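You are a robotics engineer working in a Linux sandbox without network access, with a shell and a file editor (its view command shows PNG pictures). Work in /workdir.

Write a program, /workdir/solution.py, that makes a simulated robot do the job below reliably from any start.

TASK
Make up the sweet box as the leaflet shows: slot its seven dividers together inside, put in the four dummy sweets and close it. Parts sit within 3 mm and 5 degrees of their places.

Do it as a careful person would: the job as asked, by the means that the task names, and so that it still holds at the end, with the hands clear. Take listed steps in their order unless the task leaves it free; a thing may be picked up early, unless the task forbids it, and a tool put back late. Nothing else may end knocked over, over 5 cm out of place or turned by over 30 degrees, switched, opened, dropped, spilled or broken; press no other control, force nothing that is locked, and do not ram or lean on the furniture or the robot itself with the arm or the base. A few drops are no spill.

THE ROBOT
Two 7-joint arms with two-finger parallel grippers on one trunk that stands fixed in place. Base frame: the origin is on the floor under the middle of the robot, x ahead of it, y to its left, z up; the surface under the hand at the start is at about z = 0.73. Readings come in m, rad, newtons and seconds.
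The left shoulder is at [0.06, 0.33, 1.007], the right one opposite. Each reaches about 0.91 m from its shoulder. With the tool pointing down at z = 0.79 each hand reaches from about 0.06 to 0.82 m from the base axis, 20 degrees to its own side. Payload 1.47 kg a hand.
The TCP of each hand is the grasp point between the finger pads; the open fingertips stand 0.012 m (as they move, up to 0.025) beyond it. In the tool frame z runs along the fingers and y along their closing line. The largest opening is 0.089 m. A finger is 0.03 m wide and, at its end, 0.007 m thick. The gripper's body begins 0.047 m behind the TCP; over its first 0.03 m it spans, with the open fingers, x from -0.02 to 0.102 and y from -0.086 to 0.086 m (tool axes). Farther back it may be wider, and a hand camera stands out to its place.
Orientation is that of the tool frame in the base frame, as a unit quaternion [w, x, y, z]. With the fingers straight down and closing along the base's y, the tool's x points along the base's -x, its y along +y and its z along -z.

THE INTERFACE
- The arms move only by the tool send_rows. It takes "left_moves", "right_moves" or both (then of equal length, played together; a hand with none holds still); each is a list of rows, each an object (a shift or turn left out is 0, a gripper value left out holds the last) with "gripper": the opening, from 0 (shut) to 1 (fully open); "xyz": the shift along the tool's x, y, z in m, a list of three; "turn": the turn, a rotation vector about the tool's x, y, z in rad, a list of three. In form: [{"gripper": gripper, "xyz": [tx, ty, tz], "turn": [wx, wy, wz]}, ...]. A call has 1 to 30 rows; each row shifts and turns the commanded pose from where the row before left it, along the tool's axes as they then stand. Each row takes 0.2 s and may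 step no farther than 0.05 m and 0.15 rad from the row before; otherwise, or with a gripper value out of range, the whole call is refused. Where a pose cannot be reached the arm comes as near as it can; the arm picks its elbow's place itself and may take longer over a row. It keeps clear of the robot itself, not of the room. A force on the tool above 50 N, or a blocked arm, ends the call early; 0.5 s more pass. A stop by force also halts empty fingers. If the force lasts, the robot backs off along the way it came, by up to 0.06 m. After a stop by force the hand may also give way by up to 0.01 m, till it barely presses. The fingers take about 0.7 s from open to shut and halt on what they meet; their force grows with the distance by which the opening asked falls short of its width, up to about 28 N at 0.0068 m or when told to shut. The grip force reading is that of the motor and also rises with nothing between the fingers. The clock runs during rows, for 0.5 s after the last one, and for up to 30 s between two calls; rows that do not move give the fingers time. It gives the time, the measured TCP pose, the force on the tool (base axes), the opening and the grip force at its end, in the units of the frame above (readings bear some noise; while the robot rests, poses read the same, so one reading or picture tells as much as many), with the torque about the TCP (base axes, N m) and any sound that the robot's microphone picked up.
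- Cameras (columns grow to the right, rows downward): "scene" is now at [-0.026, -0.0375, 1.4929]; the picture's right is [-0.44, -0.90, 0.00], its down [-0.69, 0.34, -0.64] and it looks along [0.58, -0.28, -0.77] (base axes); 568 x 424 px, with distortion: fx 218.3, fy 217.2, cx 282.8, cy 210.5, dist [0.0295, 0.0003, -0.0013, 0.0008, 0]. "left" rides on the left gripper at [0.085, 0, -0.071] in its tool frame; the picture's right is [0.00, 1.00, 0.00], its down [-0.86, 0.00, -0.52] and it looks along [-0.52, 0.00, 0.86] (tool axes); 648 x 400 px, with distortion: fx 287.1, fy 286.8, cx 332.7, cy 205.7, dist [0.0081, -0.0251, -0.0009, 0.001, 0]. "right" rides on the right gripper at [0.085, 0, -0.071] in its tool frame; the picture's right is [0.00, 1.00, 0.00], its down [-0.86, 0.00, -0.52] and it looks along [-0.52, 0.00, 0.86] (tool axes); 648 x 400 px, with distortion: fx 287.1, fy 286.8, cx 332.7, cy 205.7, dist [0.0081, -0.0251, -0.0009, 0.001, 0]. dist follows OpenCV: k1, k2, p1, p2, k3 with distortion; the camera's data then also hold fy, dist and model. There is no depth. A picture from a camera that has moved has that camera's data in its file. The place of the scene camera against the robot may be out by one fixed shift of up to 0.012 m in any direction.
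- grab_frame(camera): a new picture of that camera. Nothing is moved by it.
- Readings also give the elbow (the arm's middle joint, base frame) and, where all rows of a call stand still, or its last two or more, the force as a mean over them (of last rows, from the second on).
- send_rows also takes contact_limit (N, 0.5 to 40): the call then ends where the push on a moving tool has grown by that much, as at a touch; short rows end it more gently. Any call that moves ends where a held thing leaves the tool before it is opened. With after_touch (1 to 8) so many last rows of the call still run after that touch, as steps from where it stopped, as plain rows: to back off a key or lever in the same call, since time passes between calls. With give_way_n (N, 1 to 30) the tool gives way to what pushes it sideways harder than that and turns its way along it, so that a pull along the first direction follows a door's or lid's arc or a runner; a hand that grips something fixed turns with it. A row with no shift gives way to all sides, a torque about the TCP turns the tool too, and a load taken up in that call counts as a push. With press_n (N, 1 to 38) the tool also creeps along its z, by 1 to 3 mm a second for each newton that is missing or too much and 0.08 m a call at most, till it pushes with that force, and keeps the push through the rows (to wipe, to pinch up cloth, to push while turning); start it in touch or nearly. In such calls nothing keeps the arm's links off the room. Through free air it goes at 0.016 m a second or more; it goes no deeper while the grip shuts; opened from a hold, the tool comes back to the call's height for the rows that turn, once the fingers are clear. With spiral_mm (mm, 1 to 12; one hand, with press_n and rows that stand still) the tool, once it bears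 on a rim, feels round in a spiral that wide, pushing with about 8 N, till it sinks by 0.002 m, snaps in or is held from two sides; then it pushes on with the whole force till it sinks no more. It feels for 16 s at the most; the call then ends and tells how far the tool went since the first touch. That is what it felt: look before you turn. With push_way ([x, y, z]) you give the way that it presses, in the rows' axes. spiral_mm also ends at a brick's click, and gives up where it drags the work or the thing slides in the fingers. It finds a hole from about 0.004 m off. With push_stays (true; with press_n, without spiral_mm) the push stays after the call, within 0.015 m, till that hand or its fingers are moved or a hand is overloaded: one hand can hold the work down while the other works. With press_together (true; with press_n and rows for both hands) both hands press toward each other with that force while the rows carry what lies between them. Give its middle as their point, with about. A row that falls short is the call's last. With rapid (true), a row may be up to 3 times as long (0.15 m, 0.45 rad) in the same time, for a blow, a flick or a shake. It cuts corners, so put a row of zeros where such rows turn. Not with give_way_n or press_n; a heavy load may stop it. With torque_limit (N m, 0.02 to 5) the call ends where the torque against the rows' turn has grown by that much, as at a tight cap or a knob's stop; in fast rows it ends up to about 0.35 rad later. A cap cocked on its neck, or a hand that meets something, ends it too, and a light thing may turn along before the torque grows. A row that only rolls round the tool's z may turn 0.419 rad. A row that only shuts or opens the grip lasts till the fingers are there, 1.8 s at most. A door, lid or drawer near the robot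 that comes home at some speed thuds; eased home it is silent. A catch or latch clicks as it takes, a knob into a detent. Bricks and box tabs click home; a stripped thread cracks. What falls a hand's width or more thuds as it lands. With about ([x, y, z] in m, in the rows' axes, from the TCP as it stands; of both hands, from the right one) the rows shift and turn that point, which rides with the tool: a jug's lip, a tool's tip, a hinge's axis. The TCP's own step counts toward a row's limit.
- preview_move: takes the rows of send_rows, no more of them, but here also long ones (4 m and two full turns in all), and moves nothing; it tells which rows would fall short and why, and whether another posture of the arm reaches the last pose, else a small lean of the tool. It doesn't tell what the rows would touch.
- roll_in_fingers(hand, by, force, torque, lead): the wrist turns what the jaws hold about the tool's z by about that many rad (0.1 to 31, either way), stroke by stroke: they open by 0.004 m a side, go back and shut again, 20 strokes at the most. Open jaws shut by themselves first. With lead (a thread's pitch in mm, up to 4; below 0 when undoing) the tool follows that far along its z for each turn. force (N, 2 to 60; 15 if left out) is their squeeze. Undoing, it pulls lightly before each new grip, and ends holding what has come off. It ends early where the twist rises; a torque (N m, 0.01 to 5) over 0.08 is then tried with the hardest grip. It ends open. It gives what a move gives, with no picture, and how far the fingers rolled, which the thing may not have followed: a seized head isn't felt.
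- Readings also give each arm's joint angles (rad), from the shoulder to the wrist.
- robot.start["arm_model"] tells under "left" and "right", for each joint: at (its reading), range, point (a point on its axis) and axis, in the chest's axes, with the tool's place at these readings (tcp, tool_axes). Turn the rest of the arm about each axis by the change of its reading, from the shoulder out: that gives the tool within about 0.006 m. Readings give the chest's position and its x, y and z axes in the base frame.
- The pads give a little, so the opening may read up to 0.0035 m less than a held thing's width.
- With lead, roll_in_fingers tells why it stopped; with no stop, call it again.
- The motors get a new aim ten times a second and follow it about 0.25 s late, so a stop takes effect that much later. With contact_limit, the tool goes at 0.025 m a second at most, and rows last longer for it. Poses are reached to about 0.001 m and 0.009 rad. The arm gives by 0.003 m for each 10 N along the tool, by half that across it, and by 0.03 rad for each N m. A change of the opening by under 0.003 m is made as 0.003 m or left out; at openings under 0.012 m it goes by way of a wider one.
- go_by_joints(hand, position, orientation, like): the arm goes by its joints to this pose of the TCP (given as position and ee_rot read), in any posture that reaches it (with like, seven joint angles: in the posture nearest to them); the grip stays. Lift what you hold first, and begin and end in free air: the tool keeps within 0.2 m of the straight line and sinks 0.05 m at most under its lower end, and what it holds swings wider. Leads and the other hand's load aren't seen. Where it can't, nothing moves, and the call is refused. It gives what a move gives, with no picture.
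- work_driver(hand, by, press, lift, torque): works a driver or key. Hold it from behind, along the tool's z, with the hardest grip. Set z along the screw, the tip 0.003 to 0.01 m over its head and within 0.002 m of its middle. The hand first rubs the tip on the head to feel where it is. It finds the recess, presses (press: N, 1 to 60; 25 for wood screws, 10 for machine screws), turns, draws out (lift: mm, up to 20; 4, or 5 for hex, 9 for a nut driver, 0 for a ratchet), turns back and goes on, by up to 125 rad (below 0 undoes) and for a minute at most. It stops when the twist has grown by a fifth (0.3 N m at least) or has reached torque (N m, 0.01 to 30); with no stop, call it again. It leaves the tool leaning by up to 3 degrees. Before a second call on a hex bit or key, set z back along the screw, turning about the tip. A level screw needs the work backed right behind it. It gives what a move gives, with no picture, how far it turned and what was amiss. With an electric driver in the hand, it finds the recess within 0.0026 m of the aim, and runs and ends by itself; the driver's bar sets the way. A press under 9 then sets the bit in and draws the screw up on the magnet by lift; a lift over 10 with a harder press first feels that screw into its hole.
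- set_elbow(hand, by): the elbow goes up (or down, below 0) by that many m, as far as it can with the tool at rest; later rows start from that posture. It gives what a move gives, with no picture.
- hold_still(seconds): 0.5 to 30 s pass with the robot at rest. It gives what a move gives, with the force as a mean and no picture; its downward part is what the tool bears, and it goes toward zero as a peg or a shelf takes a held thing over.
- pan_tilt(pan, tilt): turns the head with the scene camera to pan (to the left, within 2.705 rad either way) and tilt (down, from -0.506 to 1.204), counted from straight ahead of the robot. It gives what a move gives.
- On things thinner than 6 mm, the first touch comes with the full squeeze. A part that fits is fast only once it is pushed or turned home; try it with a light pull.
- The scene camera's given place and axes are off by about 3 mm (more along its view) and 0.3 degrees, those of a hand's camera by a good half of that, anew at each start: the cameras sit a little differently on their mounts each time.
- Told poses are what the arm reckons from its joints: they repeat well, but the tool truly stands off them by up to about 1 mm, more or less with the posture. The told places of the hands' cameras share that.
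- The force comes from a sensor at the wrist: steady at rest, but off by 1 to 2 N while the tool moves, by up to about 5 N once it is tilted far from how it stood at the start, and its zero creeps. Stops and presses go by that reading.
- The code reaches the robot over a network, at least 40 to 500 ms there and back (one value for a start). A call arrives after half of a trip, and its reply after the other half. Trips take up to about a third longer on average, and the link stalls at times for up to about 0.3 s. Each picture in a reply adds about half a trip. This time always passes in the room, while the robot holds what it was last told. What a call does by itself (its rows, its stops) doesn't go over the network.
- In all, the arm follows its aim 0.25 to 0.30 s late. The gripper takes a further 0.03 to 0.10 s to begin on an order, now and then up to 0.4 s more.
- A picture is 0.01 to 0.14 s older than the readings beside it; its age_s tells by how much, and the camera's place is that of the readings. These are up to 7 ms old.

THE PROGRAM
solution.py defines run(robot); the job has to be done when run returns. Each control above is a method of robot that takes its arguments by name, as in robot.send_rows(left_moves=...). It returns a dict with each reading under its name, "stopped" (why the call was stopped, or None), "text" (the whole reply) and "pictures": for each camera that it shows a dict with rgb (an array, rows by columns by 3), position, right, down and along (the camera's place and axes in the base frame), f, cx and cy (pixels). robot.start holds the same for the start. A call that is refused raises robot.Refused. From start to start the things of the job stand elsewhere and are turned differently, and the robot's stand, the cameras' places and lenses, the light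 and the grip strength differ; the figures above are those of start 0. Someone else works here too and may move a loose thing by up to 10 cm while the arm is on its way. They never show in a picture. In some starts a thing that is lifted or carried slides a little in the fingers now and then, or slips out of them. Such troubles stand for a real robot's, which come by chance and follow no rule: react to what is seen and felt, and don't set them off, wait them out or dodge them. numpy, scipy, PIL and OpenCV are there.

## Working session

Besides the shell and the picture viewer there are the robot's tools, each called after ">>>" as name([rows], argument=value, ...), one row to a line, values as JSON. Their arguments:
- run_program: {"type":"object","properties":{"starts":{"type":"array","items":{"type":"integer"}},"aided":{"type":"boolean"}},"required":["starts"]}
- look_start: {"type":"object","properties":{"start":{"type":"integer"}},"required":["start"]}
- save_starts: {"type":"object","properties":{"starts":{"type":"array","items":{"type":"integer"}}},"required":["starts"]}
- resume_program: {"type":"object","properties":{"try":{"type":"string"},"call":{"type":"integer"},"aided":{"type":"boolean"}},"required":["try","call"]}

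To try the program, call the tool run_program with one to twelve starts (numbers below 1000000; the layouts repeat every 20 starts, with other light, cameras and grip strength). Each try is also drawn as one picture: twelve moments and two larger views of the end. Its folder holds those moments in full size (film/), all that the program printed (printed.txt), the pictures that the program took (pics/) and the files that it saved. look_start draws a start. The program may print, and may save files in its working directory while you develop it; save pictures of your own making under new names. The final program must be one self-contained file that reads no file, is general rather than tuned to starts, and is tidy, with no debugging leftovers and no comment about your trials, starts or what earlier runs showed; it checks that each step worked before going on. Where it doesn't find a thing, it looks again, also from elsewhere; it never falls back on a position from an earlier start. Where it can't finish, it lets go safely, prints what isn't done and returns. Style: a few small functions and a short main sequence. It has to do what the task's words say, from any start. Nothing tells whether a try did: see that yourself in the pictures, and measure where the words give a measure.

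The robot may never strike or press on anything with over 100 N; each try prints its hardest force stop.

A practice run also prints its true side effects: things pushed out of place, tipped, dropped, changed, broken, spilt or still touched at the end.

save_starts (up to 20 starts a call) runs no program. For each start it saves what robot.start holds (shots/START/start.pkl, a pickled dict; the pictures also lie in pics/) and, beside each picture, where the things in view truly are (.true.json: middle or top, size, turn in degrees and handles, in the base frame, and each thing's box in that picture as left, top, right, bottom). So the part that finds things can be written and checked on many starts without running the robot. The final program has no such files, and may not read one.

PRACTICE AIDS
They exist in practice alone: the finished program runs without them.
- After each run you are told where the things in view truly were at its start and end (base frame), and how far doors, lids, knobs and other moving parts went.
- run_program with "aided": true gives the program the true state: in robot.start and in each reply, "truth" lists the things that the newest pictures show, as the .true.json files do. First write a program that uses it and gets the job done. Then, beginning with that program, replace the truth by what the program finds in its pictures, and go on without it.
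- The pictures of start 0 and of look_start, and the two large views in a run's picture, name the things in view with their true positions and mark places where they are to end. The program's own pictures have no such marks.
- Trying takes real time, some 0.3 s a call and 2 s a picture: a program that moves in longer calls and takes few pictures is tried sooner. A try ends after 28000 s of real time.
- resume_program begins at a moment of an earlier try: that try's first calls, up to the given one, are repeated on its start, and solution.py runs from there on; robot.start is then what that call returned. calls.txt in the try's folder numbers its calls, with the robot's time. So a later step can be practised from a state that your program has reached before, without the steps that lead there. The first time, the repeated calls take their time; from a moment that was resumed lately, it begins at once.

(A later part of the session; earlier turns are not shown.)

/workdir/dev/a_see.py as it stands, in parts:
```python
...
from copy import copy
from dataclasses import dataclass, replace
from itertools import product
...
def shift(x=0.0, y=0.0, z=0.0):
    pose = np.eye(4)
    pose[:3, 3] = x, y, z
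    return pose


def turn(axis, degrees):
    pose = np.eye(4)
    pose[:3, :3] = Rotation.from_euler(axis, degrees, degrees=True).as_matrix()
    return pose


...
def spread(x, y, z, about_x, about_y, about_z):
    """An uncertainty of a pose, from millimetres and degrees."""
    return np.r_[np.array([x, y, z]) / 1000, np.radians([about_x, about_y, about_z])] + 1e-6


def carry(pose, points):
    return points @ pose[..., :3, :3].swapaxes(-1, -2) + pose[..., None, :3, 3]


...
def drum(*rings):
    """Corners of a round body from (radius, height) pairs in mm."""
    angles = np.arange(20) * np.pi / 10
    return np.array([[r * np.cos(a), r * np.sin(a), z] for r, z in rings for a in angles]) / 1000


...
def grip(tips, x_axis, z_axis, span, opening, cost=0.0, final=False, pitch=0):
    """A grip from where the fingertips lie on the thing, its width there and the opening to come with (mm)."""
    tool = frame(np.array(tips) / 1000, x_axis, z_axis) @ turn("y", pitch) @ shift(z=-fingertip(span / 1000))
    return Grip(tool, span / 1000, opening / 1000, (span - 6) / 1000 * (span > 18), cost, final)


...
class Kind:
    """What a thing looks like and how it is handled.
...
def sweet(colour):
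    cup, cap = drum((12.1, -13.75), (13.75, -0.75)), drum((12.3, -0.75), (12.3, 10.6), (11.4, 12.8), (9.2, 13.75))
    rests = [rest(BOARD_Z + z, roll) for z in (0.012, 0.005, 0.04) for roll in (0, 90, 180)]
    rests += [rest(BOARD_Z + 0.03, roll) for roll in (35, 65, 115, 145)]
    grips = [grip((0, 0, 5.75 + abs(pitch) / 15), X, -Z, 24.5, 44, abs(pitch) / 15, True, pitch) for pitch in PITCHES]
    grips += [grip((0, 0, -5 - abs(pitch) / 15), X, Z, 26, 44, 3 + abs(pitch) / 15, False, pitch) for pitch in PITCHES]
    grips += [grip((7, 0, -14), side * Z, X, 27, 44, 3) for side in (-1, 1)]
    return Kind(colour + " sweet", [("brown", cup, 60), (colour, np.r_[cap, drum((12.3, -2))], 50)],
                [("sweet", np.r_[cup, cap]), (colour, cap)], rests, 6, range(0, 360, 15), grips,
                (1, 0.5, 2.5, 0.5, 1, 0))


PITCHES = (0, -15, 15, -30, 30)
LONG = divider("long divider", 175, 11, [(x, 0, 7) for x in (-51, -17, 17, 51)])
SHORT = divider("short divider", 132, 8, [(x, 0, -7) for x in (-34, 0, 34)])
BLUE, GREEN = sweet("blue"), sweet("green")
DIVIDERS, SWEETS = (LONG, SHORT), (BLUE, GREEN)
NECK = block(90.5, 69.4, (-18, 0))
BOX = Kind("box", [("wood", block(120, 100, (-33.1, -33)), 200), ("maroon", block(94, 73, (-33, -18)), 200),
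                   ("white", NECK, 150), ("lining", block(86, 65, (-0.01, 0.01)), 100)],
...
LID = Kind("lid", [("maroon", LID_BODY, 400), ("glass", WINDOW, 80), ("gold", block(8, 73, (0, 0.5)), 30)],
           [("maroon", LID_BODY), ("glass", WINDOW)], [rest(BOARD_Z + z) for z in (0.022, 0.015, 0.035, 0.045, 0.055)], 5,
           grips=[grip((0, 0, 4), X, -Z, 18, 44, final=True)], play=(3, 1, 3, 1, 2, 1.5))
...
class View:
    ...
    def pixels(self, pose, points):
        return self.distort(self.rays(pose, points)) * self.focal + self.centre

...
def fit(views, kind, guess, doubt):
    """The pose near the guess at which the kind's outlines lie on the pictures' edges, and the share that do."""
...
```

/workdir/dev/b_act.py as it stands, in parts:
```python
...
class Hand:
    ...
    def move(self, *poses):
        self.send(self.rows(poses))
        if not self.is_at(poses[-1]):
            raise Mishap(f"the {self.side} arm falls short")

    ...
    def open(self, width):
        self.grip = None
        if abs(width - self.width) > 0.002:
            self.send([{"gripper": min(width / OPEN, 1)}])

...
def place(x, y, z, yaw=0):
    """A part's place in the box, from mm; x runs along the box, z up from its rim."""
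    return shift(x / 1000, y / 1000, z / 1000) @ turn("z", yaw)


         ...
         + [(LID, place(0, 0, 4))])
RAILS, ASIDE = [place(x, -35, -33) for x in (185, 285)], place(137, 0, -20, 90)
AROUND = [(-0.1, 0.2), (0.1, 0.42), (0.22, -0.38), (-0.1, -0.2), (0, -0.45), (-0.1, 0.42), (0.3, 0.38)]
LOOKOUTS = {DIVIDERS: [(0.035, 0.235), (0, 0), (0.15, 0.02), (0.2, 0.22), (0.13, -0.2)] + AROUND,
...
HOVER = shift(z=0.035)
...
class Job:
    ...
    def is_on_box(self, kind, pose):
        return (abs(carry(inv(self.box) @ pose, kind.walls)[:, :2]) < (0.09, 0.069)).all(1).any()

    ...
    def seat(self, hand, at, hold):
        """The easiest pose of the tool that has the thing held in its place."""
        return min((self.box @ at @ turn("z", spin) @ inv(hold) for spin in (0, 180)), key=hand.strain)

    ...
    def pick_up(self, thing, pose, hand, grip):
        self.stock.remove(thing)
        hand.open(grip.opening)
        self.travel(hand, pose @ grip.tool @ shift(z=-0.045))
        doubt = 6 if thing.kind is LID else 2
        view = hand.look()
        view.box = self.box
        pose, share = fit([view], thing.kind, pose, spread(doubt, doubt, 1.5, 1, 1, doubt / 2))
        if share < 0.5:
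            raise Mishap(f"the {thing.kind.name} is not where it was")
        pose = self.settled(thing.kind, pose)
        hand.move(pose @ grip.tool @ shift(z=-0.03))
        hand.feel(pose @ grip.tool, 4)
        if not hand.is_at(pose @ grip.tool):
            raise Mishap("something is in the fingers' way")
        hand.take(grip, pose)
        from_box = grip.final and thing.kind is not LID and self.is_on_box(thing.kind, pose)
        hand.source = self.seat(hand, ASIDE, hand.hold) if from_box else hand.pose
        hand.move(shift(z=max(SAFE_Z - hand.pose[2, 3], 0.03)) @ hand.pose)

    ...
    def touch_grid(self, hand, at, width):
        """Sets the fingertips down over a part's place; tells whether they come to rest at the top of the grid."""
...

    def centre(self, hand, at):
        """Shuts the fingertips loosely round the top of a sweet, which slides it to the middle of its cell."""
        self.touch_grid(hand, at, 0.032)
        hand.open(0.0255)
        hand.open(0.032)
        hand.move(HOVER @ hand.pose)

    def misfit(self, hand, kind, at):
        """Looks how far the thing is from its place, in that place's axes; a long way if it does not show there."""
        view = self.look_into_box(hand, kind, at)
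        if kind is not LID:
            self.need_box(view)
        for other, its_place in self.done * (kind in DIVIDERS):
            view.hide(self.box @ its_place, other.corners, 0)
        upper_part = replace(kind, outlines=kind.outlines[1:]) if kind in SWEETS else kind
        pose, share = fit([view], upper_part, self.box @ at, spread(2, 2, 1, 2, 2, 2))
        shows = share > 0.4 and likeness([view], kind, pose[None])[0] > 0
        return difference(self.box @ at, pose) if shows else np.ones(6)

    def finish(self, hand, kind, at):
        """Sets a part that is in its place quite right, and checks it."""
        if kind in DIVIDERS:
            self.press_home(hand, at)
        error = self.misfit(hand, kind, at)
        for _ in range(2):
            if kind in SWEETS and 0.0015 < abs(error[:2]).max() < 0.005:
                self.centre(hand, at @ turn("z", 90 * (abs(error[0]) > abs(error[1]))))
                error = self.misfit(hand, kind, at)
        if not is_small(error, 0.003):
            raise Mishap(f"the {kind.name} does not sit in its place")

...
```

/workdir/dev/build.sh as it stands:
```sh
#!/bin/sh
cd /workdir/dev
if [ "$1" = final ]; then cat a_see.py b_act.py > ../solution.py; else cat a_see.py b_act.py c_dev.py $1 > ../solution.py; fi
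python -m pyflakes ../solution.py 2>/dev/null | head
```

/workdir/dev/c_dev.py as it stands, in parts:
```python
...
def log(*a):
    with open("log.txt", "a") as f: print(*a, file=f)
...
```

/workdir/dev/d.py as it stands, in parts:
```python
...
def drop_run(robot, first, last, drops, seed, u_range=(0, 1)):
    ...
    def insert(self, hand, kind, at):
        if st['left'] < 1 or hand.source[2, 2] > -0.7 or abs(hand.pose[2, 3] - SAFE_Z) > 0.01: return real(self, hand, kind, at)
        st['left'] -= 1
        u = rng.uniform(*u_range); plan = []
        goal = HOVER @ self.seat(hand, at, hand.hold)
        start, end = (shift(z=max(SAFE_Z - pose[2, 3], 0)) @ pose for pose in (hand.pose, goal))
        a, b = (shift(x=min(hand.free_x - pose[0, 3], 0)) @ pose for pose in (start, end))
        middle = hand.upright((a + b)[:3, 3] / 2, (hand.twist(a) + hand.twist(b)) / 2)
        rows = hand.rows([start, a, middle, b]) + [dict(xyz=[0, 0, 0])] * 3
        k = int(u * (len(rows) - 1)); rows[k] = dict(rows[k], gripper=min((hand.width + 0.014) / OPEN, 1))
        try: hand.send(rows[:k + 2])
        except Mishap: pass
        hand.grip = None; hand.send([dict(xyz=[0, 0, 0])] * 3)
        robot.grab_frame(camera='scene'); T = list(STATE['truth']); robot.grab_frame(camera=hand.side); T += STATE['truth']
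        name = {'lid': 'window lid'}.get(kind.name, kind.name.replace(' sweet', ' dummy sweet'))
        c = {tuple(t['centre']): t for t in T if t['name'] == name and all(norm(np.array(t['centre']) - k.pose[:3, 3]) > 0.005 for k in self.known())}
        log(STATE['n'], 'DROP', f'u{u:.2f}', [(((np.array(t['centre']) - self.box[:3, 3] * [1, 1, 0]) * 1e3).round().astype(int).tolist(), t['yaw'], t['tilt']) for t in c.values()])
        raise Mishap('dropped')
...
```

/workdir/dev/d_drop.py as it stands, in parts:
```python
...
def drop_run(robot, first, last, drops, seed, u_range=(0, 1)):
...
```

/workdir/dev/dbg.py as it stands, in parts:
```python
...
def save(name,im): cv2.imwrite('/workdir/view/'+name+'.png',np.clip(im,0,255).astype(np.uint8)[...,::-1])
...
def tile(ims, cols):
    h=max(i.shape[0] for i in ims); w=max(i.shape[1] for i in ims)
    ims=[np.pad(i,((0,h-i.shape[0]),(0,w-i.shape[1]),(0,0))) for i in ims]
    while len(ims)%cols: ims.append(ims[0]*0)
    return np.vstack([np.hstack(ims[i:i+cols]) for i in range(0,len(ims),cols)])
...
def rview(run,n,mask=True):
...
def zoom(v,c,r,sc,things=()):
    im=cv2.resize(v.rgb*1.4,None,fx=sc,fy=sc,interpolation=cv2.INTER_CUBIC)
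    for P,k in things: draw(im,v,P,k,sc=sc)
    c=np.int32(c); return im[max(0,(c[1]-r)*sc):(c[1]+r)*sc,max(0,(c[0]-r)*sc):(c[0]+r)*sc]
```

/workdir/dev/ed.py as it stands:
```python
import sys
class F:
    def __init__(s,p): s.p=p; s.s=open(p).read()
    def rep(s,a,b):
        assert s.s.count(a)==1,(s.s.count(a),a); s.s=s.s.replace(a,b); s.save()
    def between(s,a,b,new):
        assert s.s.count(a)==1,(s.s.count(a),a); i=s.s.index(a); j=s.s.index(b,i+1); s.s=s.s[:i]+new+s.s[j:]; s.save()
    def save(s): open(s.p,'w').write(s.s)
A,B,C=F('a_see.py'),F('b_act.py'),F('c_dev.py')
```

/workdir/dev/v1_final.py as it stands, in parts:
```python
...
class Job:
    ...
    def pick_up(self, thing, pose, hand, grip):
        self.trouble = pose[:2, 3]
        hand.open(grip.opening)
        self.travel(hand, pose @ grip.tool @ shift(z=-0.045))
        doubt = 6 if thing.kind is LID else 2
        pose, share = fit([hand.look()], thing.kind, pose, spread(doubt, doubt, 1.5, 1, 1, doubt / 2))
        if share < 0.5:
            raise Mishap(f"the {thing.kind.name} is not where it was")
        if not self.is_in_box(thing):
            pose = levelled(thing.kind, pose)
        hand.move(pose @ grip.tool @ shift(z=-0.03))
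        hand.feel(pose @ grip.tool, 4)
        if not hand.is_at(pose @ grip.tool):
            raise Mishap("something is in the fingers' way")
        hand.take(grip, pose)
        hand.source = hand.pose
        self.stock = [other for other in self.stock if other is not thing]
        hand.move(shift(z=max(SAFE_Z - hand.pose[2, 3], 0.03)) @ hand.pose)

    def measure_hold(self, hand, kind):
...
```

```bash
cd /workdir/dev; python - <<'EOF'
from ed import *
A.rep("from dataclasses import dataclass, replace","from dataclasses import dataclass")
A.rep("""    cup, cap = drum((12.1, -13.75), (13.75, -0.75)), drum((12.3, -0.75), (12.3, 10.6), (11.4, 12.8), (9.2, 13.75))
""","""    cup, cap = drum((12.1, -13.75), (13.75, -0.75)), np.r_[drum((12.3, -0.75)), CROWN]
""")
A.rep("""PITCHES = (0, -15, 15, -30, 30)
""","""PITCHES = (0, -15, 15, -30, 30)
CROWN = drum((12.3, 9), (12.3, 10.6), (11.4, 12.8), (9.2, 13.75))
""")
A.rep("""DIVIDERS, SWEETS = (LONG, SHORT), (BLUE, GREEN)
""","""DIVIDERS, SWEETS = (LONG, SHORT), (BLUE, GREEN)
IN_CELL = {BLUE: Kind("blue crown", [], [("blue", CROWN)]), GREEN: Kind("green crown", [], [("green", CROWN)])}
""")
B.rep("""        upper_part = replace(kind, outlines=kind.outlines[1:]) if kind in SWEETS else kind
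        pose, share = fit([view], upper_part, self.box @ at, spread(2, 2, 1, 2, 2, 2))
""","""        pose, share = fit([view], IN_CELL.get(kind, kind), self.box @ at, spread(2, 2, 1, 2, 2, 2))
""")
B.between("    def centre(self","    def misfit(",'''    def centre(self, hand, at, across):
        """Pinches the top of a sweet and slides it to the middle of its cell."""
        self.touch_grid(hand, at @ shift(across), 0.033)
        hand.open(0.023)
        hand.move(shift(*(self.box @ at)[:3, 0] * -across) @ hand.pose)
        hand.open(0.033)
        hand.move(HOVER @ hand.pose)

''')
B.rep("""self.centre(hand, at @ turn("z", 90 * (abs(error[0]) > abs(error[1]))))""","self.centre(hand, at, error[0])")
C.rep("""kind.name.replace(' sweet', ' dummy sweet'))
    c = [t""","""kind.name.replace(' sweet', ' dummy sweet').replace(' crown', ' dummy sweet'))
    c = [t""")
EOF
./build.sh d.py
```

```text
(no output)
```

>>> resume_program(try="032_start26", call=248, aided=true)

```text
start 26: the program ran to its end; ended at 635 s after 225 calls; force stops 0; side effects: none; picture: runs/041_start26/film.png
truly, at the start (base frame, m): long divider middle [0.428, 0.13, 0.751], turned -90.0 degrees; long divider middle [0.536, 0.13, 0.751], turned -90.0 degrees; long divider middle [0.608, 0.13, 0.751], turned -90.0 degrees; short divider middle [0.392, 0.13, 0.751], turned -90.0 degrees; short divider middle [0.464, 0.13, 0.751], turned -90.0 degrees; short divider middle [0.5, 0.13, 0.751], turned -90.0 degrees; short divider middle [0.572, 0.13, 0.751], turned -90.0 degrees; green dummy sweet middle [0.6, -0.015, 0.753], turned 90.0 degrees; blue dummy sweet middle [0.625, -0.251, 0.753], turned -118.0 degrees; green dummy sweet middle [0.6, -0.135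, 0.753], turned 90.0 degrees; blue dummy sweet middle [0.631, -0.092, 0.753], turned 164.0 degrees; window lid middle [0.43, -0.361, 0.758], turned 21.0 degrees; sweet box middle [0.465, -0.105, 0.755], turned -90.0 degrees; divider board middle [0.5, -0.105, 0.739], turned -90.0 degrees; sweet box leaflet middle [0.762, -0.037, 0.863], turned -91.0 degrees
truly, at the end (base frame, m): long divider middle [0.431, -0.103, 0.754], turned -90.0 degrees; long divider middle [0.465, -0.103, 0.754], turned -90.0 degrees; long divider middle [0.499, -0.103, 0.754], turned -90.0 degrees; short divider middle [0.464, -0.052, 0.754], turned 180.0 degrees; short divider middle [0.465, -0.154, 0.754], turned -180.0 degrees; short divider middle [0.464, -0.087, 0.754], turned -180.0 degrees; short divider middle [0.465, -0.12, 0.754], turned -180.0 degrees; green dummy sweet middle [0.48, -0.137, 0.756], turned 117.0 degrees; blue dummy sweet middle [0.447, -0.137, 0.756], turned -73.0 degrees; green dummy sweet middle [0.448, -0.069, 0.756], turned 126.0 degrees; blue dummy sweet middle [0.48, -0.069, 0.756], turned -161.0 degrees; window lid middle [0.464, -0.104, 0.773], turned 90.0 degrees; sweet box middle [0.464, -0.104, 0.755], turned -90.0 degrees
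```

```bash
cd /workdir/dev; python summ.py 041; grep -E "misfit |centre|MISHAP" ../runs/041_start26/log.txt | grep -v "   misfit"| cut -c1-200
```

```text
041_start26  | B:R 5(0.4,-1.) | B:R 5(2.2,0.1) C(0.4,-0.3) | G:R 5(2.4,2.) C(0.5,-0.6) | G:R 4(-1.9,-3.2) C(-0.5,-1.) | L:R -0(-0.3,0.3) END 225
63    fit misfit blue crown q1.00 [ 0.4472 -0.1365  0.7552] [-179.9   -0.8    0.1] d [ 0.4 -1.  -0.8] [ 0.1 -0.8 -0.1] err [ 0.2  0.5 -0.8] T yaw -73.0 tilt 0
92    fit misfit blue crown q0.98 [ 0.4787 -0.0696  0.7551] [-179.9    0.1   -0.4] d [ 2.2  0.1 -0.7] [-0.4  0.1 -0.1] err [ 0.7  0.4 -0.9] T yaw -161.0 tilt 0
92 centre right
106    fit misfit blue crown q1.00 [ 0.4809 -0.0691  0.755 ] [-179.7    0.     0.1] d [ 0.4 -0.3 -0.6] [0.1 0.  0.1] err [ 0.9 -0.1 -1. ] T yaw -161.0 tilt 0
135    fit misfit green crown q0.92 [ 0.4788 -0.1393  0.7557] [-179.8   -0.2   -0.6] d [ 2.4  2.  -0.2] [-0.6 -0.2 -0. ] err [ 0.8 -0.3 -0.3] T yaw 116.0 tilt 0
135 centre right
149    fit misfit green crown q0.93 [ 0.481  -0.1365  0.7555] [-179.8   -0.5   -0.5] d [ 0.5 -0.6 -0.3] [-0.5 -0.5 -0. ] err [ 1.   0.5 -0.5] T yaw 117.0 tilt 0
178    fit misfit green crown q0.92 [ 0.4494 -0.0663  0.7558] [-179.7   -0.8    0.1] d [-1.9 -3.2  0.1] [ 0.1 -0.8  0.2] err [ 0.4 -0.3 -0.2] T yaw 126.0 tilt 0
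178 centre right
192    fit misfit green crown q0.91 [ 0.4481 -0.0683  0.7554] [-179.9   -0.8   -0.2] d [-0.5 -1.  -0.4] [-0.2 -0.8 -0.1] err [ 1.1  0.7 -0.6] T yaw 126.0 tilt 0
221    fit misfit lid q0.96 [ 0.4638 -0.1039  0.7755] [90.  -0.1 -0.1] d [-0.3  0.3 -0.7] [-0.1 -0.1 -0.3] err [-0.2  0.1 -0. ] T yaw 90.0 tilt 0
```

```bash
cd /workdir/dev; cat > d1.py <<'EOF'
TRIES = 9
def run(robot): drop_run(robot, 11, 12, 4, 1, (0.1, 0.75))
EOF
cat d_drop.py d1.py > d.py; ./build.sh d.py
```

```text
(no output)
```

>>> resume_program(try="032_start26", call=372, aided=true)

```text
start 26: the program ran to its end; ended at 805 s after 185 calls; force stops 0; side effects: none; picture: runs/042_start26/film.png
truly, at the start (base frame, m): long divider middle [0.428, 0.13, 0.751], turned -90.0 degrees; long divider middle [0.536, 0.13, 0.751], turned -90.0 degrees; long divider middle [0.608, 0.13, 0.751], turned -90.0 degrees; short divider middle [0.392, 0.13, 0.751], turned -90.0 degrees; short divider middle [0.464, 0.13, 0.751], turned -90.0 degrees; short divider middle [0.5, 0.13, 0.751], turned -90.0 degrees; short divider middle [0.572, 0.13, 0.751], turned -90.0 degrees; green dummy sweet middle [0.6, -0.015, 0.753], turned 90.0 degrees; blue dummy sweet middle [0.625, -0.251, 0.753], turned -118.0 degrees; green dummy sweet middle [0.6, -0.135, 0.753], turned 90.0 degrees; blue dummy sweet middle [0.631, -0.092, 0.753], turned 164.0 degrees; window lid middle [0.43, -0.361, 0.758], turned 21.0 degrees; sweet box middle [0.465, -0.105, 0.755], turned -90.0 degrees; divider board middle [0.5, -0.105, 0.739], turned -90.0 degrees; sweet box leaflet middle [0.762, -0.037, 0.863], turned -91.0 degrees
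truly, at the end (base frame, m): long divider middle [0.431, -0.103, 0.754], turned -90.0 degrees; long divider middle [0.465, -0.103, 0.754], turned -90.0 degrees; long divider middle [0.499, -0.103, 0.754], turned -90.0 degrees; short divider middle [0.465, -0.053, 0.754], turned -180.0 degrees; short divider middle [0.465, -0.154, 0.754], turned -180.0 degrees; short divider middle [0.465, -0.087, 0.754], turned -180.0 degrees; short divider middle [0.465, -0.121, 0.754], turned -180.0 degrees; green dummy sweet middle [0.446, -0.07, 0.756], turned 109.0 degrees; blue dummy sweet middle [0.48, -0.07, 0.756], turned -65.0 degrees; green dummy sweet middle [0.481, -0.138, 0.756], turned 118.0 degrees; blue dummy sweet middle [0.447, -0.14, 0.756], turned -168.0 degrees; window lid middle [0.465, -0.104, 0.773], turned 90.0 degrees; sweet box middle [0.464, -0.104, 0.755], turned -90.0 degrees
39 mishap put_in dropped
76 mishap put_in dropped
109 mishap put_in dropped
145 mishap put_in dropped
168 mishap put_in the box is not where it was
```

```bash
cd /workdir/dev; python summ.py 042; cut -c1-190 ../runs/042_start26/log.txt | grep -v -E "jump|leaflet" | head -90
```

```text
042_start26  | L:R
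    39 DROP u0.43 [([-20, -155, 780], 51.0, 11)] <39 put_in dropped> | L:(-1.2,-0.)R
    76 DROP u0.72 [([-8, -29, 789], 87.0, 11)] <76 put_in dropped> | L:R
    109 DROP u0.19 [([-8, -30, 789], 87.0, 11)] <109 put_in dropped> | L:(-1.6,0.)R
    145 DROP u0.72 [] <145 put_in dropped> | L:R <168 put_in the box is not where it was> | L:(-0.8,-0.9)(-0.8,-0.9) END 185
2 get_ready
2 overview
5    fit sight box q0.96 [ 0.4639 -0.1067  0.7725] [-89.5  -0.    0.1] d [9.2 7.5 0.5] [ 0.1 -0.  -2.2] err [-0.1 -2.8  0.5] T yaw -90.0 tilt 0
5    fit sight lid q0.90 [ 0.4282 -0.3605  0.7603] [-158.7   -0.1   -0.1] d [ 0.6  3.  -0.7] [-0.1 -0.1  2.4] err [-1.8  0.5 -0.2] T yaw 21.0 tilt 0
9    fit calibrate open fingers q0.60 [ 0.35   -0.0119  1.0007] [ 93.1  -0.5 148.9] d [1.  0.1 2.7] [ 0. -0.  0.] 
11    fit measure_box box q1.00 [ 0.4646 -0.1029  0.7731] [90.4  0.  -0.1] d [ 3.9 -0.7  0.6] [-0.1 -0.  -0.1] err [0.6 1.1 1.1] T yaw -90.0 tilt 0
18    fit calibrate open fingers q0.60 [ 0.3595 -0.1647  1.0038] [ 63.5   0.  149. ] d [1.  0.4 0.4] [0. 0. 0.] 
20    fit measure_box box q1.00 [ 0.464  -0.1036  0.7729] [90.2  0.  -0.1] d [-0.8  0.6 -0.2] [-0.1  0.  -0.2] err [-0.   0.3  0.9] T yaw -90.0 tilt 0
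21 put_in lid
21   choose ('right', array([ 0.428, -0.357,  0.761]), array([21.3,  0. ,  0. ]), 'grip', 0, 'crowd 0.0', 'twist 154 strain 0.36')
25    fit measure_box box q1.00 [ 0.4642 -0.1035  0.7723] [90.2  0.1 -0. ] d [ 0.2 -0.2 -0.6] [-0.   0.1  0. ] err [0.2 0.5 0.3] T yaw -90.0 tilt 0
25 pick_up right
30    fit pick_up lid q0.93 [ 0.43   -0.3607  0.7603] [21.1  0.1 -0.4] d [ 0.4 -3.7 -0.7] [-0.4  0.1 -0.1] err [-0.   0.3 -0.2] T yaw 21.0 tilt 0
32   feel False left [ 0.8  0.2 -0.9] z 0.7892 F [-0.2, -0.4, 0.3] M [0.06, -0.03, 0.02]
34   take 0.0181 21.9 F [-0.5, -0.4, 0.3]
39 DROP u0.43 [([-20, -155, 780], 51.0, 11)]
39 MISHAP in put_in dropped
39 free_hands
44 overview
45    fit sight box q0.44 [ 0.4843 -0.0845  0.772 ] [-179.5   -0.    -0. ] d [-2. 13. -0.] [-0.  -0.  -1.8] err [20.3 19.5 -0. ] T yaw -90.0 tilt 0
45    fit sight lid q0.69 [ 0.4594 -0.2652  0.7611] [-131.6    0.    -0.1] d [ 1.2 -0.4  0.1] [-0.1  0.  -3.6] err [ 15.4  -7.2 -21.4] T yaw 51.0 tilt 11
45 put_in lid
50    fit misfit lid q0.29 [ 0.4642 -0.1047  0.7761] [90.2 -1.2 -0.5] d [-1.2 -0.  -0.2] [-0.5 -1.2  0. ] err [ 20.2 153.4  -6.4] T yaw 51.0 tilt 11
50   misfit [1000. 1000. 1000.] [57.3 57.3 57.3]
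50 take_stock lid
50 look_over
62    fit measure_box box q0.85 [ 0.4643 -0.1033  0.773 ] [90.2 -0.  -0.1] d [ 0.2 -0.1  0.7] [-0.1 -0.   0. ] err [0.3 0.7 1. ] T yaw -90.0 tilt 0
62    fit look_over lid q0.44 [ 0.4456 -0.2632  0.7672] [-130.9    3.    -2.8] d [10.1 -9.6  6.2] [-2.8  3.   0.7] err [  1.6  -5.1 -15.3] T yaw 51.0 tilt 11
62    fit survey lid q0.79 [ 0.4444 -0.2587  0.7799] [50.8 -7.9  6.2] d [ 8.3  5.1 18.9] [ 6.2 -7.8  1.1] err [ 0.4 -0.3 -2.5] T yaw 51.0 tilt 11
62    fit survey lid q0.15 [ 0.4702 -0.1207  0.7609] [ 0.2 -0.  -0. ] d [-0.6 -0.  -0.1] [-0.  -0.   1.9] err [ 26.2 137.3 -21.6] T yaw 51.0 tilt 11
62    fit survey lid q0.00 [ 0.3316 -0.1533  0.761 ] [100.3  -0.   -0. ] d [0. 0. 0.] [0. 0. 0.] err [-112.4  104.7  -21.5] T yaw 51.0 tilt 11
62    fit survey lid q0.93 [ 0.4444 -0.2579  0.7815] [50.9 -8.3  6.8] d [2.5 2.7 3.7] [ 0.4 -0.5 -0.1] err [ 0.4  0.5 -1. ] T yaw 51.0 tilt 11
62   choose ('right', array([ 0.444, -0.258,  0.781]), array([50.9, -8.3,  6.8]), 'grip', 0, 'crowd 0.0', 'twist 132 strain 0.19')
62 pick_up right
67    fit pick_up lid q0.92 [ 0.4442 -0.2582  0.7816] [50.9 -8.1  6.6] d [-0.4  0.1  0.2] [-0.2  0.2 -0.1] err [ 0.2  0.3 -0.8] T yaw 51.0 tilt 11
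69   feel False left [ 0.5  0.6 -0. ] z 0.8102 F [-0.1, -0.7, 0.3] M [0.1, -0.02, 0.0]
71   take 0.0181 22.2 F [-0.4, -1.1, 0.8]
76 DROP u0.72 [([-8, -29, 789], 87.0, 11)]
76 MISHAP in put_in dropped
76 free_hands
81 overview
82    fit sight box q0.14 [0.8831 0.0875 0.772 ] [18.5 -0.  -0. ] d [-2.4  6.9 -0. ] [-0.  -0.   5.2] err [419.1 191.5  -0. ] T yaw -90.0 tilt 0
82    fit sight lid q0.67 [ 0.4776 -0.1383  0.7615] [84.1  0.  -0.1] d [ 2.  -1.3  0.5] [-0.1  0.   1.3] err [ 21.6  -6.3 -30. ] T yaw 87.0 tilt 11
82 put_in lid
82 take_stock lid
82 look_over
95    fit measure_box box q0.54 [ 0.4646 -0.1033  0.773 ] [90.3 -0.1 -0. ] d [ 0.1 -0.3 -0. ] [-0.  -0.1  0.1] err [0.6 0.8 1. ] T yaw -90.0 tilt 0
95    fit look_over lid q0.19 [ 0.4773 -0.1407  0.7649] [83.9 -1.1  0.3] d [-5.5 -0.2  3.9] [ 0.3 -1.1 -0.2] err [ 21.3  -8.7 -26.6] T yaw 87.0 tilt 11
95    fit survey lid q0.35 [ 0.4575 -0.1358  0.778 ] [-94.4   3.    3. ] d [-2.9 -2.7 17. ] [3.  3.1 1.3] err [  1.6  -3.7 -13.5] T yaw 87.0 tilt 11
95    fit survey lid q0.02 [0.4813 0.0094 0.7607] [18.4 -0.1  0. ] d [ 1.1 -1.3 -0.3] [ 0.  -0.1 -2.2] err [ 25.3 141.4 -30.8] T yaw 87.0 tilt 11
95    fit survey lid q0.00 [ 0.5838 -0.1143  0.7605] [-99.1   0.1   0. ] d [-1.2  0.  -0.5] [ 0.   0.1 -0.3] err [127.8  17.7 -31. ] T yaw 87.0 tilt 11
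95    fit survey lid q0.93 [ 0.4559 -0.1319  0.7907] [-93.2   7.5   8. ] d [-0.8 -0.1  5.6] [0.6 2.2 1.8] err [ 0.2  0.4 -0.8] T yaw 87.0 tilt 11
95   choose ('right', array([ 0.456, -0.132,  0.791]), array([86.8, -7.5, -8. ]), 'grip', 0, 'crowd 0.0', 'twist 119 strain 0.12')
95 pick_up right
100    fit pick_up lid q0.93 [ 0.4558 -0.1321  0.7907] [86.7 -7.3 -8.1] d [-0.2  0.   0.1] [-0.1  0.2 -0. ] err [ 0.2  0.2 -0.7] T yaw 87.0 tilt 11
102   feel False left [-0.1  0.7 -0.6] z 0.8187 F [-0.2, -0.5, 0.4] M [0.07, -0.02, 0.02]
104   take 0.0181 22.2 F [-0.7, -0.5, 0.8]
109 DROP u0.19 [([-8, -30, 789], 87.0, 11)]
109 MISHAP in put_in dropped
109 free_hands
114 overview
115    fit sight box q0.13 [0.8832 0.0865 0.772 ] [17.1 -0.  -0. ] d [-2.3  6.7 -0. ] [-0.  -0.   4.2] err [419.2 190.5  -0. ] T yaw -90.0 tilt 0
115    fit sight lid q0.67 [ 0.4782 -0.1389  0.7615] [84.2 -0.  -0.1] d [ 1.7 -2.   0.5] [-0.1 -0.   1.5] err [ 22.2  -5.9 -30. ] T yaw 87.0 tilt 11
115 put_in lid
120    fit misfit lid q0.28 [ 0.4643 -0.1049  0.7774] [90.2  0.3 -0.3] d [-1.6  0.   0.3] [-0.3  0.3 -0. ] err [  8.3  28.1 -14.1] T yaw 87.0 tilt 11
120   misfit [1000. 1000. 1000.] [57.3 57.3 57.3]
120 take_stock lid
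120 look_over
132    fit measure_box box q0.52 [ 0.4645 -0.1033  0.7731] [90.2 -0.1 -0. ] d [ 0.  -0.3  0.1] [-0.  -0.1  0. ] err [0.5 0.7 1.1] T yaw -90.0 tilt 0
132    fit look_over lid q0.21 [ 0.4789 -0.1398  0.7635] [83.5 -1.1 -0.3] d [-3.9 -1.1  2.5] [-0.3 -1.1 -0.7] err [ 22.9  -6.8 -28. ] T yaw 87.0 tilt 11
132    fit survey lid q0.37 [ 0.4573 -0.135   0.7798] [-94.1   3.5   3.1] d [-1.7 -2.4 18.8] [ 3.1  3.4 -0.6] err [  1.5  -1.9 -11.7] T yaw 87.0 tilt 11
132    fit survey lid q0.04 [ 0.3252 -0.0976  0.7611] [-95.6  -0.    0. ] d [ 2.6 -0.   0.1] [ 0.  -0.  -0.7] err [-130.8   35.4  -30.4] T yaw 87.0 tilt 11
132    fit survey lid q0.02 [0.4802 0.0104 0.7611] [18.1 -0.  -0. ] d [0.  0.9 0.1] [-0.  -0.   0.4] err [ 24.2 143.4 -30.4] T yaw 87.0 tilt 11
132    fit survey lid q0.93 [ 0.456  -0.1325  0.7908] [86.9 -7.5 -8. ] d [ 0.7 -0.   1.5] [ 0.2 -0.5  0.6] err [ 0.3  0.8 -0.7] T yaw 87.0 tilt 11
132   choose ('right', array([ 0.456, -0.133,  0.791]), array([86.9, -7.5, -8. ]), 'grip', 0, 'crowd 0.0', 'twist 118 strain 0.12')
132 pick_up right
136    fit pick_up lid q0.93 [ 0.4558 -0.1326  0.7907] [86.8 -7.3 -8. ] d [-0.1  0.1 -0. ] [-0.   0.2 -0. ] err [ 0.2  0.7 -0.8] T yaw 87.0 tilt 11
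138   feel False left [-0.3 -0.2  0.4] z 0.8197 F [0.1, -0.8, 0.5] M [0.09, 0.02, 0.03]
140   take 0.0181 21.6 F [-0.1, -0.9, 0.6]
145 DROP u0.72 []
145 MISHAP in put_in dropped
145 free_hands
150 overview
151    fit sight box q0.12 [0.8818 0.0864 0.772 ] [18.6 -0.  -0. ] d [-3.4  6.2 -0. ] [-0.  -0.   6.1] err [417.8 190.4  -0. ] T yaw -90.0 tilt 0
151    fit sight lid q0.89 [ 0.4726 -0.1087  0.7614] [-89.8  -0.    0. ] d [0.1 3.  0.4] [ 0.  -0.   1.1] err [  7.6  -4.7 -14.1] T yaw 90.0 tilt 0
151 put_in lid
151 take_stock lid
151 look_over
164    fit measure_box box q0.14 [ 0.4504 -0.0902  0.7737] [90.7  0.  -0. ] d [13.2 13.8  0.6] [-0.   0.   0.5] err [-13.6  13.8   1.7] T yaw -90.0 tilt 0
164    fit look_over lid q0.92 [ 0.465  -0.1038  0.775 ] [-89.8  -0.    0. ] d [-1.8 -7.6 14. ] [ 0. -0. -0.] err [ 0.   0.2 -0.5] T yaw 90.0 tilt 0
```

```bash
cd /workdir/dev; python - <<'EOF'
from ed import *
B.rep("""RAILS, ASIDE = [place(x, -35, -33) for x in (185, 285)], place(137, 0, -20, 90)
""","""RAILS = [place(x, -35, -33) for x in (185, 285)]
ASIDE, LID_ASIDE = place(137, 0, -20, 90), place(-230, -20, -11)
""")
B.rep("""        return (abs(carry(inv(self.box) @ pose, kind.walls)[:, :2]) < (0.09, 0.069)).all(1).any()""",
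"""        return (abs(carry(inv(self.box) @ pose, 0.9 * kind.walls)[:, :2]) < (0.09, 0.069)).all(1).any()""")
B.rep("""        from_box = grip.final and thing.kind is not LID and self.is_on_box(thing.kind, pose)
        hand.source = self.seat(hand, ASIDE, hand.hold) if from_box else hand.pose
""","""        hand.source = hand.pose
        if grip.final and self.is_on_box(thing.kind, pose):
            hand.source = self.seat(hand, LID_ASIDE if thing.kind is LID else ASIDE, hand.hold)
""")
EOF
cat > d1.py <<'EOF'
TRIES = 8
def run(robot): drop_run(robot, 7, 11, 2, 11, (0.0, 0.45))
EOF
cat d_drop.py d1.py > d.py; ./build.sh d.py
```

```text
(no output)
```

>>> resume_program(try="032_start26", call=248, aided=true)

```text
start 26: the program ran to its end; ended at 983 s after 383 calls; force stops 0; side effects: none; picture: runs/043_start26/film.png
truly, at the start (base frame, m): long divider middle [0.428, 0.13, 0.751], turned -90.0 degrees; long divider middle [0.536, 0.13, 0.751], turned -90.0 degrees; long divider middle [0.608, 0.13, 0.751], turned -90.0 degrees; short divider middle [0.392, 0.13, 0.751], turned -90.0 degrees; short divider middle [0.464, 0.13, 0.751], turned -90.0 degrees; short divider middle [0.5, 0.13, 0.751], turned -90.0 degrees; short divider middle [0.572, 0.13, 0.751], turned -90.0 degrees; green dummy sweet middle [0.6, -0.015, 0.753], turned 90.0 degrees; blue dummy sweet middle [0.625, -0.251, 0.753], turned -118.0 degrees; green dummy sweet middle [0.6, -0.135, 0.753], turned 90.0 degrees; blue dummy sweet middle [0.631, -0.092, 0.753], turned 164.0 degrees; window lid middle [0.43, -0.361, 0.758], turned 21.0 degrees; sweet box middle [0.465, -0.105, 0.755], turned -90.0 degrees; divider board middle [0.5, -0.105, 0.739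], turned -90.0 degrees; sweet box leaflet middle [0.762, -0.037, 0.863], turned -91.0 degrees
truly, at the end (base frame, m): long divider middle [0.431, -0.105, 0.754], turned -90.0 degrees; long divider middle [0.465, -0.104, 0.754], turned -90.0 degrees; long divider middle [0.499, -0.104, 0.754], turned -90.0 degrees; short divider middle [0.464, -0.053, 0.754], turned -180.0 degrees; short divider middle [0.465, -0.155, 0.754], turned -180.0 degrees; short divider middle [0.464, -0.087, 0.754], turned -180.0 degrees; short divider middle [0.464, -0.121, 0.754], turned -180.0 degrees; green dummy sweet middle [0.599, -0.015, 0.753], turned 90.0 degrees; blue dummy sweet middle [0.662, -0.2, 0.743], turned 0.0 degrees; green dummy sweet middle [0.6, -0.135, 0.753], turned 90.0 degrees; blue dummy sweet middle [0.448, -0.136, 0.756], turned -160.0 degrees; window lid middle [0.43, -0.361, 0.758], turned 21.0 degrees; sweet box middle [0.464, -0.104, 0.755], turned -90.0 degrees
46 mishap put_in dropped
98 mishap put_in dropped
161 mishap pick_up the blue sweet is not where it was
194 mishap pick_up something is in the fingers' way
220 mishap pick_up something is in the fingers' way
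253 mishap pick_up something is in the fingers' way
277 mishap pick_up the blue sweet is not where it was
323 mishap pick_up something is in the fingers' way
347 mishap pick_up the blue sweet is not where it was
378 mishap pick_up the blue sweet is not where it was
Given up: the blue sweet is not where it was
```

```bash
cd /workdir/dev; python summ.py 043
```

```text
043_start26  | B:R
    46 DROP u0.06 [([191, -93, 747], 0.0, 81)] <46 put_in dropped> | B:(0.,0.)R
    98 DROP u0.22 [([110, 4, 753], 177.0, 0)] <98 put_in dropped> | B:R 4(-1.3,-1.4) | B:R <161 pick_up the blue sweet is not where it was> | B:(0.,0.)R <194 pick_up something is in the fingers' way> | B:R <220 pick_up something is in the fingers' way> | B:(-0.,0.)R <253 pick_up something is in the fingers' way> | B:R <277 pick_up the blue sweet is not where it was> | B:(0.,0.)R <323 pick_up something is in the fingers' way> | B:R <347 pick_up the blue sweet is not where it was> | B:(0.,0.)R <378 pick_up the blue sweet is not where it was> GAVE UP END 383
```

```bash
cd /workdir/dev; awk '$1>=155' ../runs/043_start26/log.txt | grep -E "choose|pick_up|feel|survey|look_over blue" | cut -c1-210; cat > t28.py <<'EOF'
from dbg import *
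import re,os,sys
K={'blue':BLUE,'green':GREEN,'long':LONG,'short':SHORT,'lid':LID}
r=glob.glob('/workdir/runs/'+sys.argv[1]+'*')[0]; ims=[]
for l in open(r+'/log.txt'):
    m=re.match(r'(\d+)\s+fit (?:%s) (blue|green|long|short|lid).*? q(\S+) \[(.*?)\] \[(.*?)\]'%sys.argv[2],l)
    if not m or not int(sys.argv[3])<=int(m[1])<=int(sys.argv[4]): continue
    v,d=rview(os.path.basename(r),int(m[1]))
    P=shift(*map(float,m[4].split())); P[:3,:3]=Rotation.from_euler('ZYX',list(map(float,m[5].split())),degrees=True).as_matrix()
    R=int(sys.argv[5]) if len(sys.argv)>5 else 64
    ims.append(zoom(v,np.clip(v.pixels(P,np.zeros((1,3)))[0],R,(648-R,400-R)),R,max(1,192//R),[(P,K[m[2]])]))
save('a',tile(ims,4))
EOF
python t28.py 043 pick_up 155 400
```

```text
156   choose ('right', array([ 0.655, -0.196,  0.746]), array([-11.2,  60. ,  75.7]), 'grip', 10, 'crowd 10.1', 'twist 107 strain 0.12')
156 pick_up right
161    fit pick_up blue sweet q0.49 [ 0.6549 -0.1966  0.7472] [-11.3  60.   74.8] d [-0.9 -0.   0.7] [-0.8 -0.1 -0. ] err [-0.1 -0.6  0.2] T yaw 0.0 tilt 81
161 MISHAP in pick_up the blue sweet is not where it was
187    fit survey blue sweet q0.51 [ 0.6554 -0.1973  0.745 ] [-143.4    0.5    0.3] d [-3.4 -4.6 -6. ] [ 0.3  0.5 -0.4] err [ 0.4 -1.3 -2. ] T yaw 0.0 tilt 81
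187    fit survey blue sweet q0.63 [ 0.6556 -0.1964  0.746 ] [  4.7 -14.3  76.2] d [-0.5  0.5 -1.6] [-8.4  2.   0.8] err [ 0.6 -0.4 -1. ] T yaw 0.0 tilt 81
187   choose ('right', array([ 0.656, -0.196,  0.746]), array([-20.9,  57.7,  64.3]), 'grip', 10, 'crowd 12.1', 'twist 108 strain 0.13')
187 pick_up right
192    fit pick_up blue sweet q0.57 [ 0.6552 -0.1967  0.747 ] [-20.8  57.8  64.4] d [-1.   0.1  0.5] [ 0.   0.1 -0. ] err [ 0.2 -0.7  0. ] T yaw 0.0 tilt 81
194   feel True left [-1.  -0.7 19.5] z 0.7756 F [-0.4, -0.2, 0.7] M [0.07, 0.01, 0.04]
194 MISHAP in pick_up something is in the fingers' way
213    fit survey blue sweet q0.49 [ 0.6555 -0.1965  0.7469] [-125.5    0.4    0.4] d [-1.1 -2.8 -4.1] [0.4 0.4 0. ] err [ 0.5 -0.5 -0.1] T yaw 0.0 tilt 80
213    fit survey blue sweet q0.62 [ 0.6555 -0.1955  0.7475] [  5.1 -14.3  80.4] d [-0.2  0.2 -1.7] [-4.9  1.   1.3] err [0.5 0.5 0.5] T yaw 0.0 tilt 80
213   choose ('right', array([ 0.655, -0.196,  0.748]), array([-13.3,  59.2,  71.5]), 'grip', 10, 'crowd 10.7', 'twist 106 strain 0.12')
213 pick_up right
218    fit pick_up blue sweet q0.54 [ 0.6549 -0.1963  0.7473] [-13.4  59.2  71.2] d [-0.  -0.7  0.7] [-0.2 -0.  -0. ] err [-0.1 -0.3  0.3] T yaw 0.0 tilt 80
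220   feel True left [-1.2 -0.5 17. ] z 0.7751 F [-0.5, -0.2, 0.6] M [0.04, -0.02, 0.04]
220 MISHAP in pick_up something is in the fingers' way
246    fit survey blue sweet q0.41 [ 0.6552 -0.1968  0.7456] [-124.8    0.3   -0.1] d [-2.2 -1.5 -5.4] [-0.1  0.3  0.1] err [ 0.2 -0.8 -1.4] T yaw 0.0 tilt 80
246    fit survey blue sweet q0.65 [ 0.6555 -0.1954  0.7473] [  5.4 -23.   80.4] d [-0.4  0.2 -2.4] [-0.9  6.1 -0.2] err [0.5 0.6 0.3] T yaw 0.0 tilt 80
246   choose ('right', array([ 0.656, -0.195,  0.747]), array([-18.1,  65.2,  68.5]), 'grip', 10, 'crowd 12.3', 'twist 107 strain 0.10')
246 pick_up right
251    fit pick_up blue sweet q0.54 [ 0.6549 -0.196   0.7475] [-18.1  65.2  68.1] d [-0.3 -0.6  0.6] [-0.4 -0.   0. ] err [-0.1  0.   0.5] T yaw 0.0 tilt 80
253   feel True left [-0.7 -0.1 13.4] z 0.7736 F [-0.1, -0.9, 0.5] M [0.13, 0.02, 0.07]
253 MISHAP in pick_up something is in the fingers' way
272    fit survey blue sweet q0.49 [ 0.6558 -0.1973  0.7449] [-110.1    0.2    0.5] d [-3.  -1.4 -6.1] [0.5 0.2 0. ] err [ 0.8 -1.3 -2.1] T yaw 0.0 tilt 80
272    fit survey blue sweet q0.59 [ 0.6557 -0.1964  0.7468] [ 0.6 -0.8 70.2] d [-0.6  0.5 -1.2] [-15.3   2.9  -0.9] err [ 0.7 -0.4 -0.2] T yaw 0.0 tilt 80
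272   choose ('right', array([ 0.656, -0.196,  0.747]), array([-148.3,   55.3,  -53.5]), 'grip', 4, 'crowd 8.5', 'twist 285 strain 4.34')
272 pick_up right
277    fit pick_up blue sweet q0.48 [ 0.6619 -0.1994  0.7428] [-148.5   55.3  -53. ] d [1.2 7.7 1.5] [ 0.5  0.1 -0. ] err [-0.1  0.6 -0.2] T yaw 0.0 tilt 97
277 MISHAP in pick_up the blue sweet is not where it was
304    fit survey blue sweet q0.39 [ 0.6632 -0.2011  0.7438] [-118.4   -0.2   -0.1] d [-4.1 -2.2 -7.2] [-0.1 -0.2 -0.1] err [ 1.2 -1.1  0.8] T yaw 0.0 tilt 97
304    fit survey blue sweet q0.53 [ 0.6621 -0.1993  0.7428] [-1.4  9.9 94.3] d [-0.3 -0.7 -1.5] [-6.2 -2.4 -0.2] err [ 0.1  0.7 -0.2] T yaw 0.0 tilt 97
316    fit survey blue sweet q0.41 [ 0.6624 -0.2013  0.7421] [-119.6   -0.1   -0.8] d [-3.5 -2.7 -8.9] [-0.8 -0.1 -0.1] err [ 0.4 -1.3 -0.9] T yaw 0.0 tilt 97
316    fit survey blue sweet q0.51 [ 0.6622 -0.1992  0.7432] [ -3.3 -10.3  93.7] d [ 0.3  0.4 -1.8] [-9.6 -4.8  0.7] err [0.2 0.8 0.2] T yaw 0.0 tilt 97
316   choose ('right', array([ 0.662, -0.199,  0.743]), array([ 1.6, 49.6, 95.6]), 'grip', 10, 'crowd 2.1', 'twist 112 strain 0.21')
316 pick_up right
321    fit pick_up blue sweet q0.56 [ 0.6619 -0.1995  0.7438] [ 1.5 49.6 95.7] d [-0.6  0.2  0.3] [ 0.2 -0.1 -0. ] err [-0.1  0.5  0.8] T yaw 0.0 tilt 97
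323   feel True left [ 0.8 -0.3 23.3] z 0.7762 F [0.7, -0.6, 0.9] M [0.09, 0.16, 0.08]
323 MISHAP in pick_up something is in the fingers' way
342    fit survey blue sweet q0.39 [ 0.6606 -0.2015  0.7418] [-114.7   -0.4   -0.1] d [-0.1 -4.9 -9.2] [-0.1 -0.4  0.2] err [-1.4 -1.5 -1.2] T yaw 0.0 tilt 97
342    fit survey blue sweet q0.49 [ 0.6614 -0.1994  0.7426] [  1.9 -14.8  97.7] d [-1.1 -0.4 -1.5] [-7.1 -1.8 -0.3] err [-0.6  0.6 -0.4] T yaw 0.0 tilt 97
342   choose ('right', array([ 0.661, -0.199,  0.743]), array([ 30. ,  73.4, 117.1]), 'grip', 10, 'crowd 1.2', 'twist 98 strain 0.06')
342 pick_up right
347    fit pick_up blue sweet q0.47 [ 0.6615 -0.2     0.7431] [ 29.9  73.4 117.1] d [-0.6  0.1  0.5] [ 0.2 -0.1 -0. ] err [-0.5  0.   0.1] T yaw 0.0 tilt 97
347 MISHAP in pick_up the blue sweet is not where it was
373    fit survey blue sweet q0.37 [ 0.6606 -0.2015  0.7414] [-123.6   -0.4   -0.4] d [-2.2 -2.5 -9.6] [-0.4 -0.4  0.4] err [-1.4 -1.5 -1.6] T yaw 0.0 tilt 97
373    fit survey blue sweet q0.50 [ 0.6617 -0.1991  0.7433] [ -2.3 -18.1  97.3] d [-0.4  0.  -1.4] [-10.9  -1.4   0.8] err [-0.3  0.9  0.3] T yaw 0.0 tilt 97
373   choose ('right', array([ 0.662, -0.199,  0.743]), array([ 10.4,  56.2, 102.5]), 'grip', 10, 'crowd 0.0', 'twist 107 strain 0.14')
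373 pick_up right
378    fit pick_up blue sweet q0.48 [ 0.6619 -0.1993  0.7443] [ 10.3  56.3 102.7] d [-0.8  0.8  0.1] [ 0.3 -0.1 -0.1] err [-0.1  0.7  1.3] T yaw 0.0 tilt 97
378 MISHAP in pick_up the blue sweet is not where it was
```

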